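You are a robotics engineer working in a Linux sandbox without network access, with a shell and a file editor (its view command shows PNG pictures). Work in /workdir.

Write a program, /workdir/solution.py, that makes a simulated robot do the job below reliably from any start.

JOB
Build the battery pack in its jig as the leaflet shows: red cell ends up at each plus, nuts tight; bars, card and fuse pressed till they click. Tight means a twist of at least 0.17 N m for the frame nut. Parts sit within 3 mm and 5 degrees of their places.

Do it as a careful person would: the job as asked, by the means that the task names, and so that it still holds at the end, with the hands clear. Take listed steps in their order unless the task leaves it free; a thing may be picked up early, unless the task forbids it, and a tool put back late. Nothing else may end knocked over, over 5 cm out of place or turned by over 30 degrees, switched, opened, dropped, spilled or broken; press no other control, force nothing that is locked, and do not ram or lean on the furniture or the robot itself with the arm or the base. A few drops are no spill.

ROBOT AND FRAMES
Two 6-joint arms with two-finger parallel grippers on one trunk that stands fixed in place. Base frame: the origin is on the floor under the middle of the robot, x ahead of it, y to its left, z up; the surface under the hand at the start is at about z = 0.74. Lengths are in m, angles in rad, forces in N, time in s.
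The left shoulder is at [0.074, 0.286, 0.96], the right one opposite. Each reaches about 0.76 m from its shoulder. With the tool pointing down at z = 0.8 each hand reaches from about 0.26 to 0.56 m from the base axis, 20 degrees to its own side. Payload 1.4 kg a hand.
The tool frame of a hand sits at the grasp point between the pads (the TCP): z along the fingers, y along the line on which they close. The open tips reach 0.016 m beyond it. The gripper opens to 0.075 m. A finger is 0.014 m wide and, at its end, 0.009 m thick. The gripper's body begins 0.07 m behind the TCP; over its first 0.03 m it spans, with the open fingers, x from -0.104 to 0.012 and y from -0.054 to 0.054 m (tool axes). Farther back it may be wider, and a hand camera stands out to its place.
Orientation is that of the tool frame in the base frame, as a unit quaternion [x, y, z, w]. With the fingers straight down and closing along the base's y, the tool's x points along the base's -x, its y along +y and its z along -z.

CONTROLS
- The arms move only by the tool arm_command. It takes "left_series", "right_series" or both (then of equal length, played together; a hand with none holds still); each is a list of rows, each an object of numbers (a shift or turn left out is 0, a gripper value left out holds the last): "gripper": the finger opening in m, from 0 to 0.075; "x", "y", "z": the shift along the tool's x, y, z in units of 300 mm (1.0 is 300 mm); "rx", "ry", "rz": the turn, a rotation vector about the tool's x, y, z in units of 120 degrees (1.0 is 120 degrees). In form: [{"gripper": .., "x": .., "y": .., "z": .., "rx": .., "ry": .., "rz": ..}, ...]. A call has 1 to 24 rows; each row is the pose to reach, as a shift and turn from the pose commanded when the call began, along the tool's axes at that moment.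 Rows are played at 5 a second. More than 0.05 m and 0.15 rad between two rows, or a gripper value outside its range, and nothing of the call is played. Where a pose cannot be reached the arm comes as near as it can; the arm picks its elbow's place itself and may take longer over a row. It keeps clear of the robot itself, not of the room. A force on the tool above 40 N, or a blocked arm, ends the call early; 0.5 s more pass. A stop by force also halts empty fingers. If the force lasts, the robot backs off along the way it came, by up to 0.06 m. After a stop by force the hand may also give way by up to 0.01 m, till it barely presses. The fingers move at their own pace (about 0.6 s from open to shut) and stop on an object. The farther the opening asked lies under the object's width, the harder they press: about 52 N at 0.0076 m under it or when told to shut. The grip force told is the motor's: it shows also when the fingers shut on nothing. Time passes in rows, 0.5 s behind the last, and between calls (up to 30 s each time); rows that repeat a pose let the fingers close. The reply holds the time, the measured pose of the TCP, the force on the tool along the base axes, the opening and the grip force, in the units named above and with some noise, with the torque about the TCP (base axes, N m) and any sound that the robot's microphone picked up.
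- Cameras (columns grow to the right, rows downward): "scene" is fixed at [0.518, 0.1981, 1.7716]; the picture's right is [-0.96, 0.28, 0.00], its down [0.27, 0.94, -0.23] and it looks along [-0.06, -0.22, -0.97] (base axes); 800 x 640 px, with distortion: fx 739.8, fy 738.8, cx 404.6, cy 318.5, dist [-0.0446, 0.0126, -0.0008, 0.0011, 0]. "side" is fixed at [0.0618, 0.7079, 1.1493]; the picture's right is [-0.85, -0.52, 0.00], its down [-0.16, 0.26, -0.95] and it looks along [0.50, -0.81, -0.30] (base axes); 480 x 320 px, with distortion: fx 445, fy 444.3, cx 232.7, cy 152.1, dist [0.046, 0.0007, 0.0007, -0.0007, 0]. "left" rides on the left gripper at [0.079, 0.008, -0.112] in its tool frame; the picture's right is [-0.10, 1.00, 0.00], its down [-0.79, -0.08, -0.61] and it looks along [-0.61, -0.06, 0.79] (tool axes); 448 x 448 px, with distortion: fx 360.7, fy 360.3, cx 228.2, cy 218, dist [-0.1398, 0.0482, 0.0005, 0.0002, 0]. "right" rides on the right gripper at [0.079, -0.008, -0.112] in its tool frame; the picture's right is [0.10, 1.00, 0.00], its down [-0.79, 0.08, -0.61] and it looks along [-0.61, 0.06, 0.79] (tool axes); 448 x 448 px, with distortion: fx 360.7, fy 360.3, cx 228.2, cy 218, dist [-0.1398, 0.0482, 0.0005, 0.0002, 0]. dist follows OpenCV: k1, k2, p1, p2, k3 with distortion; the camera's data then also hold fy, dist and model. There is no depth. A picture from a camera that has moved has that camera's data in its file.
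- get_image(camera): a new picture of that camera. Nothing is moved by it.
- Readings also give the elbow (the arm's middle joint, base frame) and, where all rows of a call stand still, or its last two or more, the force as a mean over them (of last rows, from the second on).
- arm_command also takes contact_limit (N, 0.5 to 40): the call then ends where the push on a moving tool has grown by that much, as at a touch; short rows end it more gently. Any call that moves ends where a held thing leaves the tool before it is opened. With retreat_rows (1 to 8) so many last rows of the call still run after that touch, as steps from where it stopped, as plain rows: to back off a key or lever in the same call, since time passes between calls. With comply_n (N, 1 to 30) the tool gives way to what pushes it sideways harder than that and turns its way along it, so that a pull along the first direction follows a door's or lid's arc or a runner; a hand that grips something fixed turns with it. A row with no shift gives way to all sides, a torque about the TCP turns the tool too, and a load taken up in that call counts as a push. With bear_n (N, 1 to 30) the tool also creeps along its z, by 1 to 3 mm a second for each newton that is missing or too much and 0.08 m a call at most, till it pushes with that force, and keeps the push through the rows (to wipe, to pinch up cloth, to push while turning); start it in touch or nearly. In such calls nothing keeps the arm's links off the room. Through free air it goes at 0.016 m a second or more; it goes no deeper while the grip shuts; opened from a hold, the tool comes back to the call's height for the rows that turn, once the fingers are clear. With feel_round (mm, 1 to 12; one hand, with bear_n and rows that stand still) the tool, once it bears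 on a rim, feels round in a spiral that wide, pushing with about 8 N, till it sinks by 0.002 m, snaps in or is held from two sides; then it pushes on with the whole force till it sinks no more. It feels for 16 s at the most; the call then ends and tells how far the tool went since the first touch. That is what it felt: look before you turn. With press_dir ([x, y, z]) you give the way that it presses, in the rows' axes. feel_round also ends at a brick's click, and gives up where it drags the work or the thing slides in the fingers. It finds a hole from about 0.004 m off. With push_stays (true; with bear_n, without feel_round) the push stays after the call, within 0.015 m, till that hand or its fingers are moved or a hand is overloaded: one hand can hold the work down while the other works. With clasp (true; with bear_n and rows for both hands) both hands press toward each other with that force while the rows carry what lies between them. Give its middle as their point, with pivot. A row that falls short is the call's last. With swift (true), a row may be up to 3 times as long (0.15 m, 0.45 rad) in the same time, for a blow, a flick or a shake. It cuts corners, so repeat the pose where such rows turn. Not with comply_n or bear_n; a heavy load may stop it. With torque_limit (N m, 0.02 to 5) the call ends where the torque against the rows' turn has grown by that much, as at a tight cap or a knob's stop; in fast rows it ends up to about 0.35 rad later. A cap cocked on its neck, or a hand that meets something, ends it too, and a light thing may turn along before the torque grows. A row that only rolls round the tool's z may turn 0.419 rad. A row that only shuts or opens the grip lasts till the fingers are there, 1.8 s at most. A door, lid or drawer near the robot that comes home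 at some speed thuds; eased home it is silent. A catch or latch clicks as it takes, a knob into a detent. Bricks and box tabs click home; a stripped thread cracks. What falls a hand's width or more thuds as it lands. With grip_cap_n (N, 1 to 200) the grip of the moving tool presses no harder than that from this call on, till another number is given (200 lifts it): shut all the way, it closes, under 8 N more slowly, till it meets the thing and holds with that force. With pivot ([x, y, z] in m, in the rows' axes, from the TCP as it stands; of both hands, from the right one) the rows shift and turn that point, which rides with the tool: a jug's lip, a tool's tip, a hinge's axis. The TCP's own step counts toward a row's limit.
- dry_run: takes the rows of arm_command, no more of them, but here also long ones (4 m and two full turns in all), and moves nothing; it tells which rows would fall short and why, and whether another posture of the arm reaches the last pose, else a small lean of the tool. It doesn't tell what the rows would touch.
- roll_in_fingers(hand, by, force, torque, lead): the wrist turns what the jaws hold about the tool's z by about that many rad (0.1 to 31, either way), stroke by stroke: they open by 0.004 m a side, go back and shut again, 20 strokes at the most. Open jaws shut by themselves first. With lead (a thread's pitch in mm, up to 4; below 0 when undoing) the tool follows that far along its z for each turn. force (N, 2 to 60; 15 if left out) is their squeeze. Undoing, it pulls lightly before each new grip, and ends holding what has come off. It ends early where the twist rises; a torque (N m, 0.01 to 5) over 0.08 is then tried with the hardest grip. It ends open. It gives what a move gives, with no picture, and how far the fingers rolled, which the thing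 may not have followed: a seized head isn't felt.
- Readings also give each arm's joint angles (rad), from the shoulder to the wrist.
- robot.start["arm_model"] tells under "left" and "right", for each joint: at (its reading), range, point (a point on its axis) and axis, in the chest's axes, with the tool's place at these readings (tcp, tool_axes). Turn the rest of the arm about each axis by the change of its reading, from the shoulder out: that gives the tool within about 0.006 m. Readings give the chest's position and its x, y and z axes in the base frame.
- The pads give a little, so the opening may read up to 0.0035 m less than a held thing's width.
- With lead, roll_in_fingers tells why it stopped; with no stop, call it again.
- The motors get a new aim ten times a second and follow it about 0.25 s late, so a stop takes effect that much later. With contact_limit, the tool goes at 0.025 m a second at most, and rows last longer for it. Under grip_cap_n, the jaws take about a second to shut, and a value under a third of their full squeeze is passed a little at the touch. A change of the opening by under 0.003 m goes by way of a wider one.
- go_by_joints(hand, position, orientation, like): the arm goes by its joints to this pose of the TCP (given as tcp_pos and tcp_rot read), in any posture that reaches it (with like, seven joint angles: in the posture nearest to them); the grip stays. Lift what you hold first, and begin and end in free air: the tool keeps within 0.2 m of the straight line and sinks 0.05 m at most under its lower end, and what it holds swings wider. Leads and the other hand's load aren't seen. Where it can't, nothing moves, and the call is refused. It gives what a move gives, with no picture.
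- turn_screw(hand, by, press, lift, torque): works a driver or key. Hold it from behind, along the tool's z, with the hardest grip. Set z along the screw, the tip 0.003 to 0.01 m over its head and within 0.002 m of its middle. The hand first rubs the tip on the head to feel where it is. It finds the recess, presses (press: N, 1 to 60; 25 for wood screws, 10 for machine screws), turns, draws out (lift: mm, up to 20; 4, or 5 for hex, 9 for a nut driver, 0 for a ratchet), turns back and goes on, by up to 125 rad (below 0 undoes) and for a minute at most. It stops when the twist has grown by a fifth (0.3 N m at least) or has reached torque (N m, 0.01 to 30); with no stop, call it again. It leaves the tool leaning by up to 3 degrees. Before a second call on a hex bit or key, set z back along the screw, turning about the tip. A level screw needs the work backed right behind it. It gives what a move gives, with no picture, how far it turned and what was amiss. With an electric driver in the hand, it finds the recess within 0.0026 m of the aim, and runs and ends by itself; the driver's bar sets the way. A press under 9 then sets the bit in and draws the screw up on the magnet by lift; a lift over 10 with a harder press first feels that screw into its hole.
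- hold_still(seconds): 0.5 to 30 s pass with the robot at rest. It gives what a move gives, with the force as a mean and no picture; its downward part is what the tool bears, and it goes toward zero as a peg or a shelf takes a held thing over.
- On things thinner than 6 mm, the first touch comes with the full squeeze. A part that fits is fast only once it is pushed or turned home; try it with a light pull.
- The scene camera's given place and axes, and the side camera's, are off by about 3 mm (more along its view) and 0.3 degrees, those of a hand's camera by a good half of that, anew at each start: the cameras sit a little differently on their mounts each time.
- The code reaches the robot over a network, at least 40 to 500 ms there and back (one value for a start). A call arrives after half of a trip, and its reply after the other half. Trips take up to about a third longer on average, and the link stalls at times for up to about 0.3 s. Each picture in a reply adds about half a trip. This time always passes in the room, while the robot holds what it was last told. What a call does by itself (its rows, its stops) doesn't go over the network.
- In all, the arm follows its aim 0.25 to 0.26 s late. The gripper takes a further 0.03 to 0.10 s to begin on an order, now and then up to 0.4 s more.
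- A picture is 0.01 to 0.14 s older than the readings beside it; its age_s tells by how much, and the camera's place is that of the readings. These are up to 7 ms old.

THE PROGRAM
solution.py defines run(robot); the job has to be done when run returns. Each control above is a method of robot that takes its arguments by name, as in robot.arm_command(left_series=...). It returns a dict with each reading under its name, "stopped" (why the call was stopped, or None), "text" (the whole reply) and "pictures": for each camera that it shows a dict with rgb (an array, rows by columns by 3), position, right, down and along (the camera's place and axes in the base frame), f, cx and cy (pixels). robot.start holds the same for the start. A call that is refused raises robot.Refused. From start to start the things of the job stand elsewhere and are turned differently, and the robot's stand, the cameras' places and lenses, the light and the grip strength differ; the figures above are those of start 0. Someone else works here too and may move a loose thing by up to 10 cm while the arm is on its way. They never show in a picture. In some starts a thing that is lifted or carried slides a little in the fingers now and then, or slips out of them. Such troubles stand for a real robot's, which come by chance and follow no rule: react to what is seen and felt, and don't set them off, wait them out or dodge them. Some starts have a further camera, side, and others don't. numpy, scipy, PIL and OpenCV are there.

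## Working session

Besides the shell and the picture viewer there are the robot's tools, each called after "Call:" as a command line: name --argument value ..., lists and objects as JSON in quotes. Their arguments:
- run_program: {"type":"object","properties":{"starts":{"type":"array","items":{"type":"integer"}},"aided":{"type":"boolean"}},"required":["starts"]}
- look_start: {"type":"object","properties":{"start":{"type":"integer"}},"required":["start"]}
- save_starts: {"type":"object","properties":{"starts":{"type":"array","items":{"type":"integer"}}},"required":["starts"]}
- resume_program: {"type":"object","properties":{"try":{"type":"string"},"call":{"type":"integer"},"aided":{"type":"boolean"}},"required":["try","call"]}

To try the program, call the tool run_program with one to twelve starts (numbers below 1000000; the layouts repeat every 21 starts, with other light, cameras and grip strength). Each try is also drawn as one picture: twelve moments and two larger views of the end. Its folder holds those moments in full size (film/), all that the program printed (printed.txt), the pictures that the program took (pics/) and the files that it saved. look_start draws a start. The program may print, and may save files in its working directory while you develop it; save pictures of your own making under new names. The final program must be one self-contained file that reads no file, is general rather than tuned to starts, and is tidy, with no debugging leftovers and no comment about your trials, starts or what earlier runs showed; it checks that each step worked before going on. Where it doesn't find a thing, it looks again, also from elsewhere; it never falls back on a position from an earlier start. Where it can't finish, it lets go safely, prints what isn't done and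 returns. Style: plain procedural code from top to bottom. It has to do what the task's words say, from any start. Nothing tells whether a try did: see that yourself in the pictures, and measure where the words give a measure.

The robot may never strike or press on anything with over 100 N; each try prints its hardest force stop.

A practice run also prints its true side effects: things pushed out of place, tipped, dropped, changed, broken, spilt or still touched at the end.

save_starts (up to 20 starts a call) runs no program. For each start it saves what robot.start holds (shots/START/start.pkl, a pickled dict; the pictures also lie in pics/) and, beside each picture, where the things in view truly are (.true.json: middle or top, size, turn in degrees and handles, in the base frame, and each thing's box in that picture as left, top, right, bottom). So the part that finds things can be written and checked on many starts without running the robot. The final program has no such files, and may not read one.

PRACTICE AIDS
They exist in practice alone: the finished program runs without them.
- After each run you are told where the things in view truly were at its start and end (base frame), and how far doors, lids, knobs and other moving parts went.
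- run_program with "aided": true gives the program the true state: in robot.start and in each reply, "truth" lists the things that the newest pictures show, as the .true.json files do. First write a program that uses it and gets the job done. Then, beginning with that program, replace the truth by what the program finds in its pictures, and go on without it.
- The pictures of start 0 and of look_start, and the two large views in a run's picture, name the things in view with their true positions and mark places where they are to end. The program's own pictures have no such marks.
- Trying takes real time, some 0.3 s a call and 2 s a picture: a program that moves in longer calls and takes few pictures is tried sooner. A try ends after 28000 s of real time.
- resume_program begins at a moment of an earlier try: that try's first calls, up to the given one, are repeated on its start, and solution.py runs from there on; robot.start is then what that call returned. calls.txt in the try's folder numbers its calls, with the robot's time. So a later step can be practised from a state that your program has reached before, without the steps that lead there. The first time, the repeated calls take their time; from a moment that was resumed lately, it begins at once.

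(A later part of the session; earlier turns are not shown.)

```bash
cd /workdir; cat src/j_skills.py; cat dev/hooks.py
```

```text
# ---------------------------------------------------------------- handling a part

JOLTED = np.array([1, 1, 1.5, 0.03, 0.03, 0.02])
# Where to aim, try by try, across and along the holder.
AIMS = np.array([(0, 0), (-1.3, 0), (1.3, 0), (0, 1.2), (0, -1.2), (-2.6, 0), (2.6, 0), (-1.3, 1.2), (1.3, -1.2),
                 (-1.3, -1.2), (1.3, 1.2), (-4, 0), (4, 0), (0, 0)])
# The parts that are lowered again and again till they go in; the others feel for their way.
# A slanted hand slides ahead as it touches, so the thin ones are aimed a little short.
PECKS = {"plus cell": AIMS[[0, 0, 1, 2, 3, 4]], "minus cell": AIMS[[0, 0, 1, 2, 3, 4]],
         "card": AIMS - (0.7, 0), "fuse": AIMS - (0.7, 0)}
# The path on which the holder is slid over the jig's rim.
ZIGZAG = np.c_[6 * np.sin(np.arange(1, 25) * np.pi / 4), np.minimum(7, 10 * np.sin(np.arange(1, 25) * np.pi / 24)), np.zeros(24)]
NUT_GAP = 40
# The squeeze (N) and the twist (N m) with which a nut is run down, and with which it is tightened.
RUNNING, TIGHTENING = (15, 0.11), (36, 0.26)
ROCKING = np.outer([0] * 8 + [3, 6, 6, 3, 0, -3, -6, -6, -3, 0, 0], (1, 0, 0))


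def look_at(arm, thing, doubt):
    loosen(thing, doubt)
    return look(arm)


def approach(arm, thing, tool, gap):
    """Brings a hand over a pose on a part, and makes sure that the part is still there."""
    before = where(thing)
    travel(arm, raised(before @ tool, HOVER), gap)
    shot = look_at(arm, thing, NUDGED * (1 if thing.parent is world.table else 0.2))
    if thing.not_at and thing.parent is world.table:
        # A part that went astray may lie in another way than it seemed to from afar.
        search(shot, thing, RESTS[thing.kind], 1.05)
    if thing.found and thing.seen is False:
        lose(thing)
    shift = offset(before, where(thing))
    if not thing.found or length(shift[:3]) > 10 or length(shift[3:]) > 0.25:
        raise Trouble(f"the {thing.kind} is not where it was")
    servo(arm, raised(where(thing) @ tool, 20), 2.5, 0.03)
    look(arm)


def lift(arm, height=HOVER):
    check_move(arm, go(arm, raised(where(arm), height), 15))


def pull_out(arm, holder):
    """Draws a part gently out of the pack, and lets go of it if the pack would come along."""
    thing = arm.held
    if play(arm, between(arm.read, raised(arm.read, 7), 0.7), contact_limit=3)["stopped"]:
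        leave_on(arm, holder)
        set_fingers(arm, thing.width + 2 * SLACK)
        for seat in world.seats:
            seat.presses = 0
        raise Trouble(f"the {thing.kind} is stuck in the pack")


def pick(leg):
    arm, thing, wider = leg.arm, leg.thing, np.array([8, 4, 0])
    costs = crowding(np.array([where(thing) @ leg.grip] * 3), leg.width + wider, room_around(thing))
    gap = leg.width + 2 * SLACK + wider[np.minimum(costs, 9).argmin()]
    approach(arm, thing, leg.grip, gap)
    servo(arm, where(thing) @ leg.grip, 0.8)
    miss = offset(where(thing) @ leg.grip, where(arm)) * (1, 0, 1, 0, 1, 0)
    set_fingers(arm, 0)
    if abs(arm.gap + 1.5 - leg.width) > 3.5 or arm.gap < 1:
        set_fingers(arm, gap)
        lose(thing)
        raise Trouble(f"the fingers missed the {thing.kind}")
    base = thing.parent
    aside, roll = (0.15, 0.01 + leg.roll / 2) if leg.width > 7 else (1, 0.06)
    lean = 0.012 if base is world.table and not thing.not_at else 0.025
    settle(thing, arm, np.linalg.inv(moved(leg.grip, miss)), [0.5, aside, 0.5, roll, lean, 0.01], PADS)
    arm.held, thing.width, thing.not_at = thing, leg.width, []
    if base.kind == "holder":
        pull_out(arm, base)
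    lift(arm)


def hand_over(arm, spot, height, aim=(0, 0)):
    """The pose of a hand that holds its part so high over a spot."""
    return pose((*where(spot.base)[:2, :2] @ aim, height)) @ where(spot.base) @ spot.held @ np.linalg.inv(arm.held.local)


def line_up(arm, spot, aim, rim):
    """Brings the held part to just over the rim of its spot, going by the hand's camera."""
    thing = arm.held
    if spot.base.kind == "holder":
        loosen(spot.base, IN_PLAY)
    look(arm)
    if not np.isfinite(strain(arm, hand_over(arm, spot, spot.short), 0.4)) or not thing.seen:
        raise Trouble(f"the {thing.kind} has shifted too far in the fingers")
    servo(arm, hand_over(arm, spot, rim + 5, aim), 1.5)
    look(arm)
    servo(arm, hand_over(arm, spot, rim + 2.5, aim), 0.6, 0.008, 5)


def standing_out(thing, spot):
    """How high the part's highest-riding end stands above its place."""
    corners = np.vstack(thing.shape.corners) * (not is_round(thing.kind))
    return (apply(where(thing), corners) - apply(pose_of(spot), corners))[:, 2].max()


def is_in(thing, spot, height):
    return standing_out(thing, spot) < height and length(where(thing)[:2, 3] - pose_of(spot)[:2, 3]) < 4.5


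def feel_way(arm, spot):
    """Slides the held part about on the rim of its spot, with a light push, till it drops in."""
    if arm.held.kind != "holder":
        bear_down(arm, 8, feel_round=4)
        return
    for _ in range(3):
        if standing_out(arm.held, spot) > 3.2:
            back = offset(where(arm.held), pose_of(spot))[:3] * (1, 1, 0)
            shifts = np.sign(back[1]) * ZIGZAG + np.minimum(np.linspace(0, 4, 24), 1)[:, None] * back
            bear_down(arm, 4, shifts @ pose_of(spot)[:3, :3].T)


def sink_in(arm, spot):
    """Lowers the held part into a spot, and aims anew where it stays on the rim."""
    thing, clicks, rim = arm.held, world.clicks, spot.depth + bool(spot.short)
    # A cell's foot can be seen only while it is above its neighbours.
    entry = 70 if thing.kind.endswith("cell") and np.isfinite(strain(arm, hand_over(arm, spot, 70))) else spot.depth + 20
    travel(arm, hand_over(arm, spot, entry))
    for aim in PECKS.get(thing.kind, AIMS[:5]):
        line_up(arm, spot, aim, rim)
        lower(arm, standing_out(thing, spot) + (2 if thing.kind == "holder" else 0.5) - spot.short)
        if standing_out(thing, spot) > spot.rest and thing.kind not in PECKS:
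            feel_way(arm, spot)
        look(arm)
        if is_in(thing, spot, spot.rest) or world.clicks > clicks:
            return
        rim = np.clip(standing_out(thing, spot) - 1, rim, spot.depth + 4)
        lift(arm, (entry if entry == 70 else rim + 9) - standing_out(thing, spot))
    raise Trouble(f"the {thing.kind} does not go into its place")


def leave_on(arm, base):
    thing, arm.held = arm.held, None
    settle(thing, base, np.linalg.inv(where(base)) @ where(thing), JOLTED)


def note_seated(thing, spot, height=0):
    settle(thing, spot.base, raised(spot.local, height), JOLTED * (1, 1, 1 + height / 2, 1, 2, 1))


def let_go(arm, spot, clicked=False):
    thing = arm.held
    ease_off(arm)
    leave_on(arm, spot.base)
    if spot.base is world.table:
        settle(thing, spot.base, spot.local, NUDGED)
    elif clicked or thing.kind in LEANS:
        note_seated(thing, spot, 0 if clicked or spot.base.kind in FIXED else 2)
    set_fingers(arm, thing.width + 2 * SLACK)
    unsettle(arm)
    lift(arm, 25)
    look(arm)


def put_down(arm, spot):
    if spot.depth:
        sink_in(arm, spot)
    else:
        travel(arm, hand_over(arm, spot, 20))
        look(arm)
        servo(arm, hand_over(arm, spot, 5), 2.5)
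        lower(arm, 6)
    let_go(arm, spot)


def stroke(arm, nut, angles, squeeze, twist):
    """Grips a nut, turns it clockwise through these angles and lets go. Tells what stopped the turn."""
    axis, start = pose(where(nut)[:3, 3]), where(arm)
    path = [axis @ pose((0, 0, -0.3 * angle), (0, 0, -angle)) @ np.linalg.inv(axis) @ start for angle in angles]
    reply = play(arm, [arm.read] + [reading_for(arm, tool) for tool in path], 0, grip_cap_n=squeeze, torque_limit=twist)
    play(arm, [arm.read], NUT_GAP, grip_cap_n=200)
    unsettle(arm)
    return reply["stopped"] or ""


def swing(arm, nut, spot, yaws, end):
    """Turns an open hand round a nut to one of these yaws, and looks at it."""
    tools = round_nut(nut, yaws)
    now = (tools[:, :3, 0] @ where(arm)[:3, 0]).argmax()
    steps = np.linspace(now, end, abs(end - now) // 2 + 2).round().astype(int)
    check_move(arm, play(arm, [reading_for(arm, tools[k]) for k in steps[1:]], swift=True))
    loosen(spot.base, 3 * IN_PLAY)
    height = np.clip(nut.local[2, 3] - spot.local[2, 3], 0, spot.rest)
    settle(nut, spot.base, raised(spot.local, height), [0.3, 0.3, 0.8, 0.005, 0.005, 0])
    look(arm)


def tighten(nut, spot):
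    """Runs down a nut that sits on its post with a light grip, and then tightens it slowly with a firm one."""
    arm, yaws = plan_strokes(nut)
    entry = strain(arm, raised(round_nut(nut, yaws), HOVER)).argmin()
    approach(arm, nut, np.linalg.inv(where(nut)) @ round_nut(nut, yaws)[entry], NUT_GAP)
    servo(arm, round_nut(nut, yaws)[entry], 1.5)
    for end in len(yaws) - 1, len(yaws) // 2, 0:
        swing(arm, nut, spot, yaws, end)
    down = tight = False
    for _ in range(450 // len(yaws)):
        if tight or nut.misses:
            break
        servo(arm, round_nut(nut, yaws)[0], 1.2, 0.02, 2)
        stop = stroke(arm, nut, 0.02 * np.arange(1, 24), *TIGHTENING) if down else stroke(arm, nut, yaws[0] - yaws[1:], *RUNNING)
        swing(arm, nut, spot, yaws, 0)
        tight = down and ("torque" in stop or "twist" in stop) and is_in(nut, spot, 3)
        down = bool(stop) or not down and is_in(nut, spot, 0)
    swing(arm, nut, spot, yaws, entry)
    lift(arm)
    return tight


def thumb(thing, spot):
    """Presses on a part with the shut fingers, and rocks it across the holder."""
    arm, tool = plan_press(thing)
    approach(arm, thing, tool, 0)
    servo(arm, raised(where(thing) @ tool, 3), 0.7)
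    clicks = world.clicks
    lower(arm, 8)
    if world.clicks == clicks:
        bear_down(arm, 25, ROCKING @ where(thing)[:3, :3].T)
    if world.clicks > clicks:
        note_seated(thing, spot)
    lift(arm, 25)
    look_at(arm, thing, JOLTED * (world.clicks <= clicks))


def install(arm, seat, spot):
    """Puts the held part in its seat."""
    thing, seat.clicks_before = arm.held, world.clicks
    sink_in(arm, spot)
    if seat.clicks and world.clicks == seat.clicks_before and not spot.short:
        bear_down(arm, 20, feel_round=3)
    seat.part, seat.spot, seat.presses = thing, spot, 0
    let_go(arm, spot, world.clicks > seat.clicks_before)


def is_waiting(seat):
    """Tells if a part sits in its seat, and has only to be made fast. A nut is never taken off again."""
    thing = seat.part
    return bool(thing) and thing.found and is_in(thing, seat.spot, seat.rest) and (seat.presses < 4 or thing.kind == "nut")


def fasten(seat):
    """Screws or presses home the part that sits in a seat."""
    thing = seat.part
    seat.presses += 1

    def is_home():
        return thing.seen is not False and is_in(thing, seat.spot, 2.5) and world.clicks >= seat.clicks_before + seat.clicks

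    if thing.kind != "nut" and not is_home():
        thumb(thing, seat.spot)
    if thing.kind == "nut" and not tighten(thing, seat.spot) or not is_home():
        raise Trouble(f"the {thing.kind} is not fast in its place")
    settle(thing, seat.spot.base, seat.spot.local, [1, 1, 0.3, 0.005, 0.005, 0.005])
    seat.done = True


def drag(thing):
    """Slides a part that no grasp can take to where there is more room and reach."""
    way = plan_drag(thing)
    if way is None:
        lose(thing)
        raise Trouble(f"the {thing.kind} cannot be reached")
    arm = way.arm
    approach(arm, thing, way.tool, 0)
    servo(arm, raised(where(thing) @ way.tool, 3 * way.pressed), 1.2)
    start = where(arm)
    if way.pressed:
        lower(arm, 8)
        bear_down(arm, 6, np.linspace(0, 1, 24)[:, None] * (reading_for(arm, pose(way.shift) @ where(arm)) - arm.read)[:3, 3])
    else:
        go(arm, pose(way.shift) @ start, 5, contact_limit=12)
        go(arm, pose(-5 * way.shift / length(way.shift)) @ where(arm))
    went = (where(arm) - start)[:3, 3] * (1, 1, 0)
    settle(thing, world.table, np.linalg.inv(where(world.table)) @ pose(went) @ where(thing), 2 * NUDGED)
    lift(arm, 25)
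    shot = look(arm)
    if where(thing)[2, 2] < 0.85 or not thing.seen:
        thing.seen = None
        search_all(shot, [thing], None, [1.05])


def note_trouble(trouble):
    print(trouble)
    for arm in world.arms:
        arm.failures.append(where(arm))


def clear_hands():
    """After a trouble: sets down what a hand still holds, and takes the hands up."""
    for arm in world.arms:
        for _ in range(2):
            if arm.held and has_hold(arm):
                try:
                    lift(arm, 25)
                    put_down(arm, spare_spot(arm))
                except world.faults as trouble:
                    note_trouble(trouble)
        if arm.held:
            thing = arm.held
            if has_hold(arm):
                go(arm, raised(where(arm), table_level() - where(arm)[2, 3]), 3, contact_limit=5)
            leave_on(arm, world.table)
            lose(thing)
            set_fingers(arm, thing.width + 2 * SLACK)
        if where(arm)[2, 3] < table_level() + 130:
            go(arm, raised(where(arm), HOVER), 15)


def advance(seat):
    """Takes the next step toward filling a seat."""
    if is_waiting(seat):
        fasten(seat)
        return
    survey()
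    things = [thing for thing in known() if thing.kind == seat.kind and is_loose(thing)]
    if is_waiting(seat):
        return
    if not things:
        raise Trouble(f"no {seat.kind} is to be seen")
    leg = choose_leg(things, seat) or plan_fetch(things[0])
    if leg is None:
        drag(things[0])
        return
    pick(leg)
    if leg.spot is None:
        look(leg.arm)
        put_down(leg.arm, spare_spot(leg.arm))
    elif leg.spot.base.kind == seat.base:
        install(leg.arm, seat, leg.spot)
    else:
        put_down(leg.arm, leg.spot)


def attempt(step, *arguments):
    """Runs a step, and frees the hands if it goes wrong."""
    try:
        step(*arguments)
    except world.faults as trouble:
        note_trouble(trouble)
        clear_hands()


def fill_seats():
    """Fills the seats in their order, as far as that works."""
    for seat in world.seats:
        for _ in range(18):
            if not seat.done:
                attempt(advance, seat)
        if not seat.done:
            return


def inspect():
    """Looks the finished pack over with both hands' cameras, and reopens any seat whose part has come out."""
    seats = [seat for seat in world.seats if seat.clicks]
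    for seat in seats:
        loosen(seat.part, JOLTED)
    for arm in world.arms:
        over = apply(where(first("holder")), (-10, arm.side * 30, 140))
        travel(arm, pointing_down(over, -arm.side * 20 * DEG, 10 * DEG), 75)
        look(arm)
    for seat in seats:
        if seat.part.misses > 1 or standing_out(seat.part, seat.spot) > 3:
            seat.done, seat.presses = False, 0


def run(robot):
    try:
        set_up(robot)
        attempt(get_bearings)
        fill_seats()
        if all(seat.done for seat in world.seats):
            attempt(inspect)
            fill_seats()
        for arm in 2 * world.arms:
            attempt(park, arm)
    except world.faults as trouble:
        print(trouble)
    left = [seat.kind for seat in world.seats if not seat.done]
    print("Not done: " + ", ".join(left) if left else "The battery pack is built.")
import pickle,os,time,traceback
from PIL import Image
np.set_printoptions(linewidth=200,suppress=True,precision=2)
D=Record(n=0,t=0,t0=time.time(),pics=0,cap=3300)
import builtins
LOG=open('log.txt','a',buffering=1)
def print(*a,**k): builtins.print(*a,**{**k,'file':LOG})
def say(*a): print(*a); builtins.print(*a)
def fmt(v): return '['+' '.join(f'{x:.1f}' for x in v)+']'
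def six(v): return fmt(np.asarray(v)*[1,1,1,57.3,57.3,57.3])
class Spy:
    def __init__(s,r): s.r=r; s.start=r.start; s.Refused=r.Refused
    def __getattr__(s,name):
        f=getattr(s.r,name)
        def g(**k):
            if time.time()-D.t0>D.cap: raise SystemError('real-time cap')
            r=f(**k); D.n+=1
            if 'time' in r:
                D.t=r['time']; h=k.get('hand') or ('left' if 'left_series' in k else 'right'); rows=k.get(h+'_series',[])
                std=('time','left','right','chest')
                extra=[l for l in r['text'].split('\n') if not l.startswith(std) or 'hand' in l[:12]]
                last=[rows[-1].get(c,0)*300 for c in 'xyz'] if rows else []
                a=[x for x in world.arms if x.name==h][0]
                print(f"  {D.n} t{D.t:.0f} {name[:4]} {h[0]} n{len(rows)} d{fmt(a.read[:3,:3]@last) if rows else ''} got{fmt(read_pose(r,h)[:3,3]-a.read[:3,3])} F{fmt(r[h+'_wrist_force'])}{' Mz%.2f G%.0f'%(r[h+'_moment'][2],r[h+'_grasp_force']) if 'torque_limit' in k or 'grip_cap_n' in k else ''} gap{r[h+'_finger_gap']*1000:.1f}",{a:b for a,b in k.items() if 'series' not in a} or '',r['stopped'] or '',*extra)
            elif name=='dry_run': print(' ',D.n,'dry',r['text'][:100])
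            return r
        return g
def draw(shot,s=2):
    im=cv2.resize(np.uint8(shot.rgb),None,fx=s,fy=s,interpolation=cv2.INTER_CUBIC)
    pl=placed(known())
    if pl:
        sg=in_sight(shot,where(shot.camera),pl,pl)
        for p in pixels_of(shot,sg.edges[:,:3]): cv2.circle(im,tuple(np.round(((p+.5)*s-.5)*16).astype(int)),9,(255,0,255),-1,cv2.LINE_AA,4)
    return im
def state():
    return {k:v for k,v in world.__dict__.items() if k not in('robot','last','faults')}
def slim():
    for t in world.things: t.__dict__.pop('grips',None); t.__dict__.pop('result',None)
def checkpoint(extra=None):
    slim(); pickle.dump((state(),D.n,extra),open(f'ck{D.n:04d}.pkl','wb')); print('CHECKPOINT',D.n,f'real {time.time()-D.t0:.0f}s')
_develop=develop
def develop(picture,camera):
    shapes=[t.__dict__.pop('shape') for t in world.things]; slim()
    pickle.dump((picture,camera,state()),open(f'p{D.n:04d}.pkl','wb'))
    for t,s in zip(world.things,shapes): t.shape=s
    return _develop(picture,camera)
_look=look
def look(arm):
    before=where(arm); loc=[t.local for t in world.things]
    shot=_look(arm); out=[]
    for t,l in zip(world.things,loc):
        if t.found and t.seen is not None:
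            d=offset(l,t.local); big=length(d[:3])>.4 or t is arm.held
            if big or not t.seen: out.append(f"{t.kind}{'' if t.seen else '!!'} {t.result.support:.2f}/{t.result.colour:.2f}"+(six(d) if big else '') if t.result else t.kind+'!!none')
    print(f'  {D.n} look {arm.name[0]} hand',six(offset(before,where(arm))),' '.join(out))
    return shot
_pick=pick
def pick(leg):
    pit=lambda M:round(np.arctan2(-M[2,0],-M[2,2])/DEG)
    if leg.spot: print(f"PICK w{leg.width:.0f} to {leg.spot.base.kind} lean {offset(leg.spot.local,leg.spot.held)[4]:.2f} {leg.thing.kind} {leg.arm.name} at{fmt(where(leg.thing)[:3,3])} cost {leg.cost:.1f} legs {len(leg.legs)} pitch {pit(where(leg.thing)@leg.grip)}/{pit(pose_of(leg.spot)@leg.grip)} pad{fmt(apply(leg.grip,(0,0,PAD)))}")
    return _pick(leg)
def restore(robot,path):
    st,D.n,extra=pickle.load(open(path,'rb')); world.__dict__.update(st); world.robot=robot
    for t in world.things: t.shape=shape_of(t.kind)
    for s,n in zip(world.seats,leaflet_steps()): s.__dict__.update({k:v for k,v in n.__dict__.items() if k not in ('part','done')})
    return extra
def rel(thing,spot):
    d=offset(pose_of(spot),where(thing)); R=where(spot.base)[:3,:3].T
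    return fmt(R@(where(thing)[:3,3]-pose_of(spot)[:3,3]))+fmt(R@pose_of(spot)[:3,:3]@d[3:]*57.3)
_in=is_in
def is_in(thing,spot,h):
    v=_in(thing,spot,h)
    if getattr(D,'lastin',None)==(D.n,v): return v
    D.lastin=(D.n,v); print(f'      in? {v} {thing.kind} out {standing_out(thing,spot):.1f}',rel(thing,spot)); return v
def traced(name):
    f=globals()[name]
    def g(arm,*a,**o):
        t=arm.held if getattr(D,'held',None) is arm.held else None
        b=t and rel(t,D.spot); f(arm,*a,**o)
        if t: print('      '+name,t.kind,b.split(']')[0]+'] ->',rel(t,D.spot))
    globals()[name]=g
traced('lower'); traced('bear_down')
_lu=line_up
def line_up(arm,spot,aim,rim): D.spot=spot; D.held=arm.held; print('    AIM',fmt(aim),round(rim,1)); return _lu(arm,spot,aim,rim)
_pd0=put_down
def put_down(arm,spot): D.spot=spot; D.held=arm.held; print('PUT',arm.held.kind,fmt(pose_of(spot)[:3,3])); return _pd0(arm,spot)
_pp=plan_press
def plan_press(thing):
    w=_pp(thing); M=where(thing)@w[1]; print('THUMB',thing.kind,w[0].name,'z',M[:3,2],'x',M[:3,0]); return w
_sd=slide_doubt
def slide_doubt(shot,thing):
    d=_sd(shot,thing)
    if d[0]>.5: print('      SLID',thing.kind,d[0])
    return d
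_ch=clear_hands
def clear_hands(): print('CLEAR HANDS'); _ch()
_pd=plan_drag
def plan_drag(thing):
    w=_pd(thing)
    if w: M=where(thing)@w.tool; print('DRAG',w.pressed,thing.kind,w.arm.name,fmt(where(thing)[:3,3]),'shift',fmt(w.shift),'z',M[:3,2],'x',M[:3,0])
    return w
_lose=lose
def lose(thing): print('LOSE',thing.kind,fmt(where(thing)[:3,3])); _lose(thing)
_search=search
def search(shot,thing,turns,least):
    _search(shot,thing,turns,least)
    if D.n>8: print('   search',thing.kind,least,thing.seen,[(round(r[0],2),fmt((where(r[1])@r[2])[:3,3]),round(r[2][2,2],1)) for r in world.last[:2]])
_nt=note_trouble
def note_trouble(trouble):
    if not isinstance(trouble,Trouble): print('EXCEPTION',''.join(traceback.format_exception(trouble)[-4:]))
    print('TROUBLE',end=' '); _nt(trouble)
_att=attempt
def attempt(step,*a):
    _att(step,*a)
    if step is advance and a[0].done:
        D.out.append(f"{a[0].kind[:4]} {D.t-D.last:.0f}"); D.last=D.t; print('SEAT',D.out[-1],f'real {time.time()-D.t0:.0f}')
D.out=[]; D.last=0
_pf=plan_fetch
def plan_fetch(thing):
    w=_pf(thing)
    if w: print('FETCH',thing.kind,w.roll)
    return w
```

```bash
cd /workdir; cat ev.sh lg.sh sc.py sh.py sh2.py r1.py; ls runs | tail -30; W=170 ./ev.sh 029_start133 0 420 | tail -70
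```

```text
#!/bin/bash
# key events
/workdir/lg.sh $1 $2 $3 | grep -v "^  [0-9]* \(look\|dry\)\|^   search\|CHECKP\|^PROBE" | awk '!/^  [0-9]+ t/ || /bear_n|heard|FORCE|roll|blocked|reach/' | sed "s/ n[0-9]* d\[[^]]*\]//; s/{'contact_limit': 5}//; s/^ *//" | cut -c1-${W:-150} | uniq
#!/bin/bash
# lg.sh run [from] [to]
f=/workdir/runs/$1/log.txt; [ -f $f ] || f=/workdir/runs/$1/printed.txt
sed -e "s/; the commanded pose now lies on the row's line, as far along as the tool got//g; s/the force on the tool changed by as much as was asked/TOUCH/g; s/'grip_cap_n'/cap/; s/'torque_limit'/tl/; s/ {'contact_limit': 5}//; s/; the commanded pose is now the measured one//g; s/, 'press_dir': \[[^]]*\]//; s/stopped in row [0-9]* ([a-z]* hand): //g; s/stops so far: [0-9]*, the hardest at [0-9]* N//; s/np.float64//g; s/ (the readings are from after the stop)//g; s/it sank and bears again, or is held from two sides/SANK/g; s/the [a-z]* tool went since the first touch://; s/the force on the tool passed its limit at/FORCE/g; s/ arm_ / /; s/-0\.0\b/0/g; s/ 0\.0\b/ 0/g" $f | awk -v a=${2:-0} -v b=${3:-99999} '{ if ($1 ~ /^[0-9]+$/) n=$1+0; if (n>=a && n<=b) print }' | cut -c1-${W:-260}
# scene crops: sc.py run:n[:x,y,size] ...
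from sh import *
ims=[]
for a in sys.argv[1:]:
    run,n,*rest=a.split(':'); run=run if '_' in run else f'{os.environ.get("B","029")}_start{run}'
    if n=='last':
        for f in sorted(glob.glob(f'/workdir/runs/{run}/p*.pkl'))[::-1]:
            pic,cam=load(run,int(f[-8:-4]))
            if cam.parent is None: n=int(f[-8:-4]); break
    shot=relook(run,int(n)); x,y,size=map(int,rest[0].split(',')) if rest else (*where(first('jig'))[:2,3]+(40,-30),280)
    s=max(2,round(520/size)); p=np.clip(pixels_of(shot,np.array([[x,y,760.]]))[0],size/2,np.array(shot.rgb.shape[1::-1])-size/2); x,y=np.int32((p-size/2)*s)
    raw=cv2.resize(np.uint8(shot.rgb),None,fx=s,fy=s,interpolation=cv2.INTER_CUBIC); ov=draw(shot,s)
    im=np.vstack([i[y:y+size*s,x:x+size*s] for i in (raw,ov)]).copy(); cv2.putText(im,f'{run} {n}',(5,25),0,.8,(255,255,0),2); ims.append(im)
save(grid(ims,3),'/workdir/v/a.png')
# usage: sh.py run n1 n2 ... : replays the looks and draws overlays (prefix r: raw)
from lib import *
def load(run,n):
    pic,cam,st=pickle.load(open(f'/workdir/runs/{run}/p{n:04d}.pkl','rb')); world.__dict__.update(st)
    for t in world.things: t.shape=shape_of(t.kind)
    return pic,cam
def relook(run,n):
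    pic,cam=load(run,n)
    class Rb:
        def get_image(s,camera): return {'pictures':{camera:pic}}
    world.robot=Rb()
    return look(cam.parent) if cam.parent else develop(pic,cam)
if __name__=='__main__':
    ims=[]
    for a in sys.argv[2:]:
        shot=relook(sys.argv[1],int(a.lstrip('r'))); s=2 if shot.camera.parent else 1
        im=cv2.resize(np.uint8(shot.rgb),None,fx=s,fy=s,interpolation=cv2.INTER_CUBIC) if a[0]=='r' else draw(shot,s)
        if len(sys.argv)>6: im=cv2.resize(im,None,fx=.7,fy=.7,interpolation=cv2.INTER_AREA)
        cv2.putText(im,a,(5,25),0,.8,(255,255,0),2); ims.append(im)
    save(grid(ims,2 if len(ims)<5 else 3),'/workdir/v/a.png')
# crops round a part: sh2.py run kind size n...
from sh import *
ims=[]; size=int(sys.argv[3])
for a in sys.argv[4:]:
    shot=relook(sys.argv[1],int(a)); c=[t for t in world.things if t.kind==sys.argv[2]]; t=min(c,key=lambda t:length(where(t)[:3,3]-where(shot.camera.parent or world.table)[:3,3])); s=max(2,round(440/size))
    p=np.clip(pixels_of(shot,apply(where(t),t.shape.middle)[None])[0],size/2,np.array(shot.rgb.shape[1::-1])-size/2); x,y=np.int32((p-size/2)*s)
    raw=cv2.resize(np.uint8(shot.rgb),None,fx=s,fy=s,interpolation=cv2.INTER_CUBIC); ov=draw(shot,s)
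    im=np.vstack([i[y:y+size*s,x:x+size*s] for i in (raw,ov)]).copy(); cv2.putText(im,a,(5,25),0,.8,(255,255,0),2); ims.append(im)
save(grid(ims,4),'/workdir/v/a.png')
# replay a search: r1.py run n kind
from sh import *
pic,cam=load(sys.argv[1],int(sys.argv[2])); shot=develop(pic,cam)
if cam.parent: align(shot)
t=[t for t in world.things if t.kind==sys.argv[3]][0]; t.seen=None; t.found=False; t.not_at=t.not_at[:1] or [np.zeros(3)]
t0=time.time(); search(shot,t,RESTS[t.kind],1); print(time.time()-t0,t.seen)
for r in world.last[:5]:
    M=moved(where(r[1])@r[2],r[4].motion); print(round(r[0],2),round(r[4].support,2),apply(M,t.shape.middle),M[2,:3],r[3])
024_start120
024_start122
024_start124
025_start8
026_start8
027_start8
028_start0
028_start14
028_start22
028_start23
028_start29
028_start30
028_start31
028_start35
028_start4
028_start5
028_start7
028_start8
029_start126
029_start127
029_start128
029_start130
029_start131
029_start133
029_start134
029_start135
029_start137
029_start139
029_start140
029_start143
AIM [0.0 0] 13.2
lower minus cell [-0.3 -0.7 15.6] -> [0.1 -1.9 1.2][-0.1 0.3 -0.3]
in? True minus cell out 0.9 [-0.1 0.1 0.9][-0.1 0.3 -0.2]
in? True minus cell out 0.7 [-0.2 -1.0 0.7][0.0 0.4 -0.2]
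SEAT minu 32 real 766
PICK w18 to holder lean 0.00 minus cell right at[493.3 -137.9 744.9] cost 0.5 legs 1 pitch 20/20 pad[0.0 0 57.0]
AIM [0.0 0] 13.2
lower minus cell [0.3 -0.2 16.5] -> [-0.2 -0.6 -0.5][-0.3 0 0.3]
in? True minus cell out -0.4 [0.2 0.9 -0.4][-0.3 0 0.4]
in? True minus cell out -0.8 [0 0.6 -0.8][-0.7 0.2 0.4]
SEAT minu 30 real 822
PICK w18 to holder lean 0.00 minus cell right at[549.6 -237.4 745.1] cost 0.8 legs 1 pitch 26/25 pad[0 0 57.0]
AIM [0.0 0] 13.2
lower minus cell [-1.0 0.4 16.2] -> [-1.0 -0.4 1.6][0.1 -0.1 0.1]
in? True minus cell out 1.8 [0 -0.4 1.8][0.0 -0.1 0]
in? True minus cell out 0 [-0.1 -1.1 0][-0.5 0.2 0]
SEAT minu 30 real 887
PICK w18 to holder lean 0.00 minus cell right at[548.4 -87.1 745.0] cost 1.8 legs 1 pitch 26/25 pad[0.0 0 57.0]
AIM [0.0 0] 13.2
lower minus cell [1.2 0.8 15.9] -> [0.7 0.5 13.9][0.4 -0.3 -0.2]
in? False minus cell out 14.1 [1.6 0.6 14.1][0.4 -0.2 -0.3]
AIM [0.0 0] 13.2
lower minus cell [-0.2 0.4 15.7] -> [-0.8 -0.5 14.1][-0.3 0.4 0.1]
SLID minus cell 1.4
in? False minus cell out 13.3 [-0.1 2.5 13.3][0.7 0.3 0]
AIM [-1.3 0] 13.2
lower minus cell [0 0.3 16.4] -> [-0.9 -0.1 1.1][0 -0.5 -0.1]
in? True minus cell out 1.2 [0.2 0 1.2][0.0 -0.4 -0.2]
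in? True minus cell out -0.2 [0.6 0.5 -0.2][0.6 -0.3 -0.2]
SEAT minu 55 real 1011
PICK w30 to holder lean 0.00 frame left at[567.9 133.3 741.2] cost 6.0 legs 1 pitch 40/40 pad[0.0 0 11.5]
267 t424 l got[-166.2 -145.2 72.1] F[-1.9 0.4 -0.9] gap29.1  FORCE 40 N  FORCE 40 N
TROUBLE the left arm was stopped: FORCE 40 N
CLEAR HANDS
TROUBLE there is no room to put the frame down
LOSE frame [403.3 -20.5 822.4]
PICK w30 to holder lean 0.00 frame right at[465.6 -38.8 742.5] cost 4.5 legs 1 pitch 40/40 pad[0.0 45.0 11.5]
TROUBLE the frame is not where it was
CLEAR HANDS
LOSE frame [801.9 256.7 757.7]
TROUBLE the frame cannot be reached
CLEAR HANDS
PICK w30 to holder lean 0.00 frame left at[473.7 -4.7 742.5] cost 3.7 legs 1 pitch 40/40 pad[0.0 0 11.5]
LOSE frame [473.6 -4.8 742.6]
TROUBLE the frame is not where it was
CLEAR HANDS
PICK w30 to holder lean 0.00 frame left at[470.0 -26.2 742.5] cost 6.4 legs 1 pitch 45/45 pad[0.0 45.0 11.5]
LOSE frame [470.0 -26.2 742.5]
TROUBLE the frame is not where it was
CLEAR HANDS
PICK w30 to holder lean 0.00 frame right at[465.3 -38.7 742.6] cost 9.5 legs 1 pitch 40/40 pad[0.0 45.0 11.5]
LOSE frame [465.3 -38.7 742.6]
TROUBLE the frame is not where it was
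CLEAR HANDS
PICK w30 to holder lean 0.00 frame right at[475.0 -5.3 742.6] cost 3.9 legs 1 pitch 40/40 pad[0.0 45.0 11.5]
TROUBLE the frame is not where it was
CLEAR HANDS
DRAG True frame right [460.8 -5.7 763.8] shift [20.4 -8.8 0] z [ 0. -0. -1.] x [-0.94  0.34 -0.  ]
TROUBLE the frame is not where it was
CLEAR HANDS
DRAG True frame right [469.6 -10.0 757.1] shift [11.1 -5.8 0] z [-0.06  0.34 -0.94] x [-0.16  0.93  0.34]
390 t1391 r got[7.6 2.2 -14.4] F[-3.2 -0.7 5.9] gap0.1 {'bear_n': 6}  
DRAG True frame right [479.3 -5.6 757.2] shift [11.1 -5.8 0] z [ 0.26  0.72 -0.64] x [-0.22 -0.6  -0.77]
LOSE frame [479.3 -5.6 757.2]
TROUBLE the frame is not where it was
CLEAR HANDS
PICK w30 to holder lean 0.00 frame right at[472.5 -23.2 742.3] cost 3.1 legs 1 pitch 40/40 pad[0.0 0 11.5]
LOSE frame [472.4 -23.2 742.4]
TROUBLE the frame is not where it was
CLEAR HANDS
```

```bash
cd /workdir; ./lg.sh 029_start133 255 285 | grep -v "^   search"; ls runs/029_start133 | head -400 | tr '\n' ' ' | cut -c1-1500
```

```text
  255 t405 r n22 d[-179.1 -393.7 141.8] got[-178.4 -393.8 144.3] F[0.9 0.3 -0.9] gap23.9  
  256 t410 l n22 d[353.7 -373.4 -176.2] got[357.6 -372.4 -171.9] F[-4.7 0.1 1.9] gap44.5  
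  257 look l hand [1.2 -2.1 -1.7 -0.2 -0.2 0] frame 0.93/0.82[0.1 0.9 0 0 0 -0.1]
  258 t413 l n4 d[-1.7 -2.1 -24.8] got[-4.7 -0.9 -25.7] F[-3.0 0.4 1.2] gap44.5  
  259 t414 l n2 d[2.8 -1.0 1.1] got[2.1 -1.9 -0.7] F[1.7 -0.1 0.4] gap44.5  
  260 look l hand [1.0 0 1.2 0.1 0 -0.2] 
  261 t415 l n3 d[0.8 1.2 -16.7] got[-0.2 1.9 -16.5] F[-2.6 0.1 1.2] gap44.5  
  262 t416 l n2 d[0.9 -0.6 -0.4] got[3.1 -1.3 0.1] F[-4.5 0.1 0.5] gap44.5  
  263 t417 l n2 d[-2.1 0.8 -0.5] got[-3.8 1.2 -2.0] F[-4.1 1.3 0.9] gap44.5  
  264 t418 l n2 d[1.7 -0.4 1.5] got[0.4 -0.4 0.6] F[2.7 0.2 -0.6] gap44.5  
  265 t420 l n3 d[0.0 0 0] got[1.4 -0.2 1.1] F[-1.2 0.9 -0.3] gap29.1  
  266 t421 l n4 d[-0.3 0 40.1] got[-2.2 0.1 37.3] F[2.6 0.3 -1.8] gap29.1  
  267 t424 l n12 d[-192.4 -161.4 78.8] got[-166.2 -145.2 72.1] F[-1.9 0.4 -0.9] gap29.1  FORCE 40 N  FORCE 40 N
TROUBLE the left arm was stopped: FORCE 40 N
CLEAR HANDS
  268 t425 l n3 d[0.1 0.2 25.0] got[-2.9 0.5 24.4] F[-0.3 0.2 -2.0] gap29.1   
TROUBLE there is no room to put the frame down
  269 t427 l n3 d[0.1 0.1 25.0] got[0.1 -0.3 25.8] F[-0.6 0.2 -1.4] gap29.1   
TROUBLE there is no room to put the frame down
  270 t433 l n24 d[0 -0.5 -71.2] got[-0.9 -0.8 -69.7] F[-1.2 -0.4 1.1] gap29.1  
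  271 t435 l n24 d[-0.2 -0.3 -71.2] got[0.9 -3.2 -13.2] F[-0.4 1.3 0.3] gap29.1 TOUCH  TOUCH
LOSE frame [403.3 -20.5 822.4]
  272 t437 l n3 d[0 0 0] got[1.0 0 0.7] F[0.6 -0.2 -0.2] gap37.0   
  273 t438 l n4 d[0.1 0.3 39.9] got[-1.4 0.5 36.1] F[0.4 -0.4 -1.9] gap37.0   
  275 t443 l n21 d[-184.2 517.9 107.6] got[-185.5 517.8 110.5] F[2.0 1.8 0] gap37.0   
  277 t477 l n17 d[140.3 -504.7 -91.3] got[142.9 -503.4 -93.4] F[3.4 -2.8 -0.3] gap75.0   
  278 look l hand [-3.3 0.4 -1.1 0.2 0.1 0.1] minus cell 0.80/0.83[-0.2 0.5 0 0 0 0]
  279 t500 l n4 d[-103.2 1.1 4.0] got[-103.3 1.4 3.5] F[3.6 -2.7 -0.5] gap75.0   
  280 look l hand [-1.5 0.9 -0.9 0 -0.3 -0.2] 
  281 t521 l n16 d[-35.2 504.3 83.6] got[-35.7 503.7 82.1] F[1.9 3.1 -0.4] gap75.0   
  282 t524 r n13 d[148.2 369.4 -95.3] got[147.2 368.2 -95.0] F[-2.9 -1.5 -0.5] gap74.3   
  283 look r hand [-1.3 -0.1 -0.4 -0.3 -0.2 0.2] 
  284 t548 r n13 d[-149.0 -367.4 90.3] got[-147.8 -366.4 88.7] F[1.0 -0.4 0.2] gap74.3   
  285 t552 l n12 d[136.6 -368.5 -86.2] got[135.2 -368.4 -86.0] F[-1.7 1.1 -0.4] gap75.0   
calls.txt film film.png log.txt p0003.pkl p0005.pkl p0007.pkl p0009.pkl p0012.pkl p0014.pkl p0016.pkl p0017.pkl p0020.pkl p0022.pkl p0029.pkl p0031.pkl p0049.pkl p0052.pkl p0053.pkl p0056.pkl p0058.pkl p0064.pkl p0066.pkl p0073.pkl p0076.pkl p0077.pkl p0079.pkl p0081.pkl p0086.pkl p0091.pkl p0097.pkl p0100.pkl p0101.pkl p0103.pkl p0105.pkl p0113.pkl p0116.pkl p0119.pkl p0122.pkl p0123.pkl p0125.pkl p0127.pkl p0133.pkl p0135.pkl p0138.pkl p0141.pkl p0142.pkl p0144.pkl p0146.pkl p0152.pkl p0154.pkl p0161.pkl p0164.pkl p0165.pkl p0167.pkl p0169.pkl p0174.pkl p0177.pkl p0182.pkl p0185.pkl p0186.pkl p0188.pkl p0190.pkl p0195.pkl p0197.pkl p0204.pkl p0207.pkl p0208.pkl p0210.pkl p0212.pkl p0218.pkl p0220.pkl p0228.pkl p0230.pkl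 p0233.pkl p0238.pkl p0240.pkl p0243.pkl p0250.pkl p0253.pkl p0254.pkl p0257.pkl p0260.pkl p0274.pkl p0276.pkl p0278.pkl p0280.pkl p0283.pkl p0286.pkl p0288.pkl p0290.pkl p0292.pkl p0294.pkl p0295.pkl p0296.pkl p0297.pkl p0299.pkl p0301.pkl p0303.pkl p0305.pkl p0307.pkl p0309.pkl p0311.pkl p0313.pkl p0316.pkl p0319.pkl p0321.pkl p0324.pkl p0326.pkl p0328.pkl p0330.pkl p0332.pkl p0335.pkl p0337.pkl p0340.pkl p0342.pkl p0344.pkl p0346.pkl p0348.pkl p0350.pkl p0353.pkl p0356.pkl p0359.pkl p0362.pkl p0364.pkl p0367.pkl p0370.pkl p0372.pkl p0374.pkl p0376.pkl p0378.pkl p0379.pkl p0381.pkl p0383.pkl p0385.pkl p0387.pkl p0394.pkl p0395.pkl p0398.pkl p0400.pkl p0402.pkl p0404.pkl p0406.pkl p0409.pkl p0412.pkl p0414.pkl p0416.pkl p0418.pkl p0420.pkl p0422.pkl p0424.pk
```

```bash
cd /workdir; export OMP_NUM_THREADS=1; grep -n "^26[5-9]\|^27[01]" runs/029_start133/calls.txt | cut -c1-400; cat runs/029_start133/printed.txt | tail -5 | cut -c1-600; grep -h "FORCE\|passed its limit" runs/029_*/log.txt | sed 's/stopped in row/ROW/' | cut -c1-170; python sh.py 029_start133 254 r260 274 r278
```

```text
265:265 419.7 s arm_command
266:266 421.1 s arm_command
267:267 424.3 s arm_command
268:268 425.4 s arm_command
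269:269 427.1 s arm_command
270:270 433.1 s arm_command
271:271 435.2 s arm_command
hold 127, plus 39, plus 32, plus 28, plus 26, minu 32, minu 30, minu 30, minu 55, CAP | NOT DONE: ['frame', 'nut', 'nut', 'blue bar', 'yellow bar', 'red bar', 'card', 'fuse'] real 4200
  270 t418 arm_ r n4 d[-0.4 -0.7 40.5] got[-16.4 -9.1 -6.0] F[-5.0 -2.6 -3.1] gap44.9  ROW 4 (right hand): the force on the tool passed its limit at 40 N (the readings ar
  744 t1634 arm_ r n10 d[-0.0 -0.0 -0.0] got[3.6 -2.0 -2.8] F[-8.2 0.6 10.2] gap58.8 {'bear_n': 20, 'press_dir': [0.7357635984176388, 0.014340788766898682, 0.677086603782
  267 t424 arm_ l n12 d[-192.4 -161.4 78.8] got[-166.2 -145.2 72.1] F[-1.9 0.4 -0.9] gap29.1  ROW 12 (left hand): the force on the tool passed its limit at 40 N (the read
TROUBLE the left arm was stopped: ROW 12 (left hand): the force on the tool passed its limit at 40 N (the readings are from after the stop); the commanded pose is now the
  394 t917 arm_ l n4 d[-3.1 0.2 39.9] got[-5.9 2.1 25.4] F[4.4 0.8 -0.4] gap44.2  ROW 4 (left hand): the force on the tool passed its limit at 40 N (the readings are from
  405 t1001 arm_ l n4 d[-0.6 0.0 41.0] got[3.6 2.1 20.6] F[3.0 -0.3 -0.4] gap36.3  ROW 4 (left hand): the force on the tool passed its limit at 40 N (the readings are fro
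  407 t1005 arm_ l n7 d[21.5 66.7 -10.3] got[3.6 3.8 2.4] F[4.0 -1.0 -0.9] gap41.8  ROW 3 (left hand): the force on the tool passed its limit at 40 N (the readings are fr
TROUBLE the left arm was stopped: ROW 3 (left hand): the force on the tool passed its limit at 40 N (the readings are from after the stop); the commanded pose is now the 
  408 t1007 arm_ l n4 d[-2.7 0.2 41.2] got[-4.0 0.5 6.3] F[-5.9 -0.3 -4.6] gap41.8  ROW 3 (left hand): the force on the tool passed its limit at 40 N (the readings are fr
```

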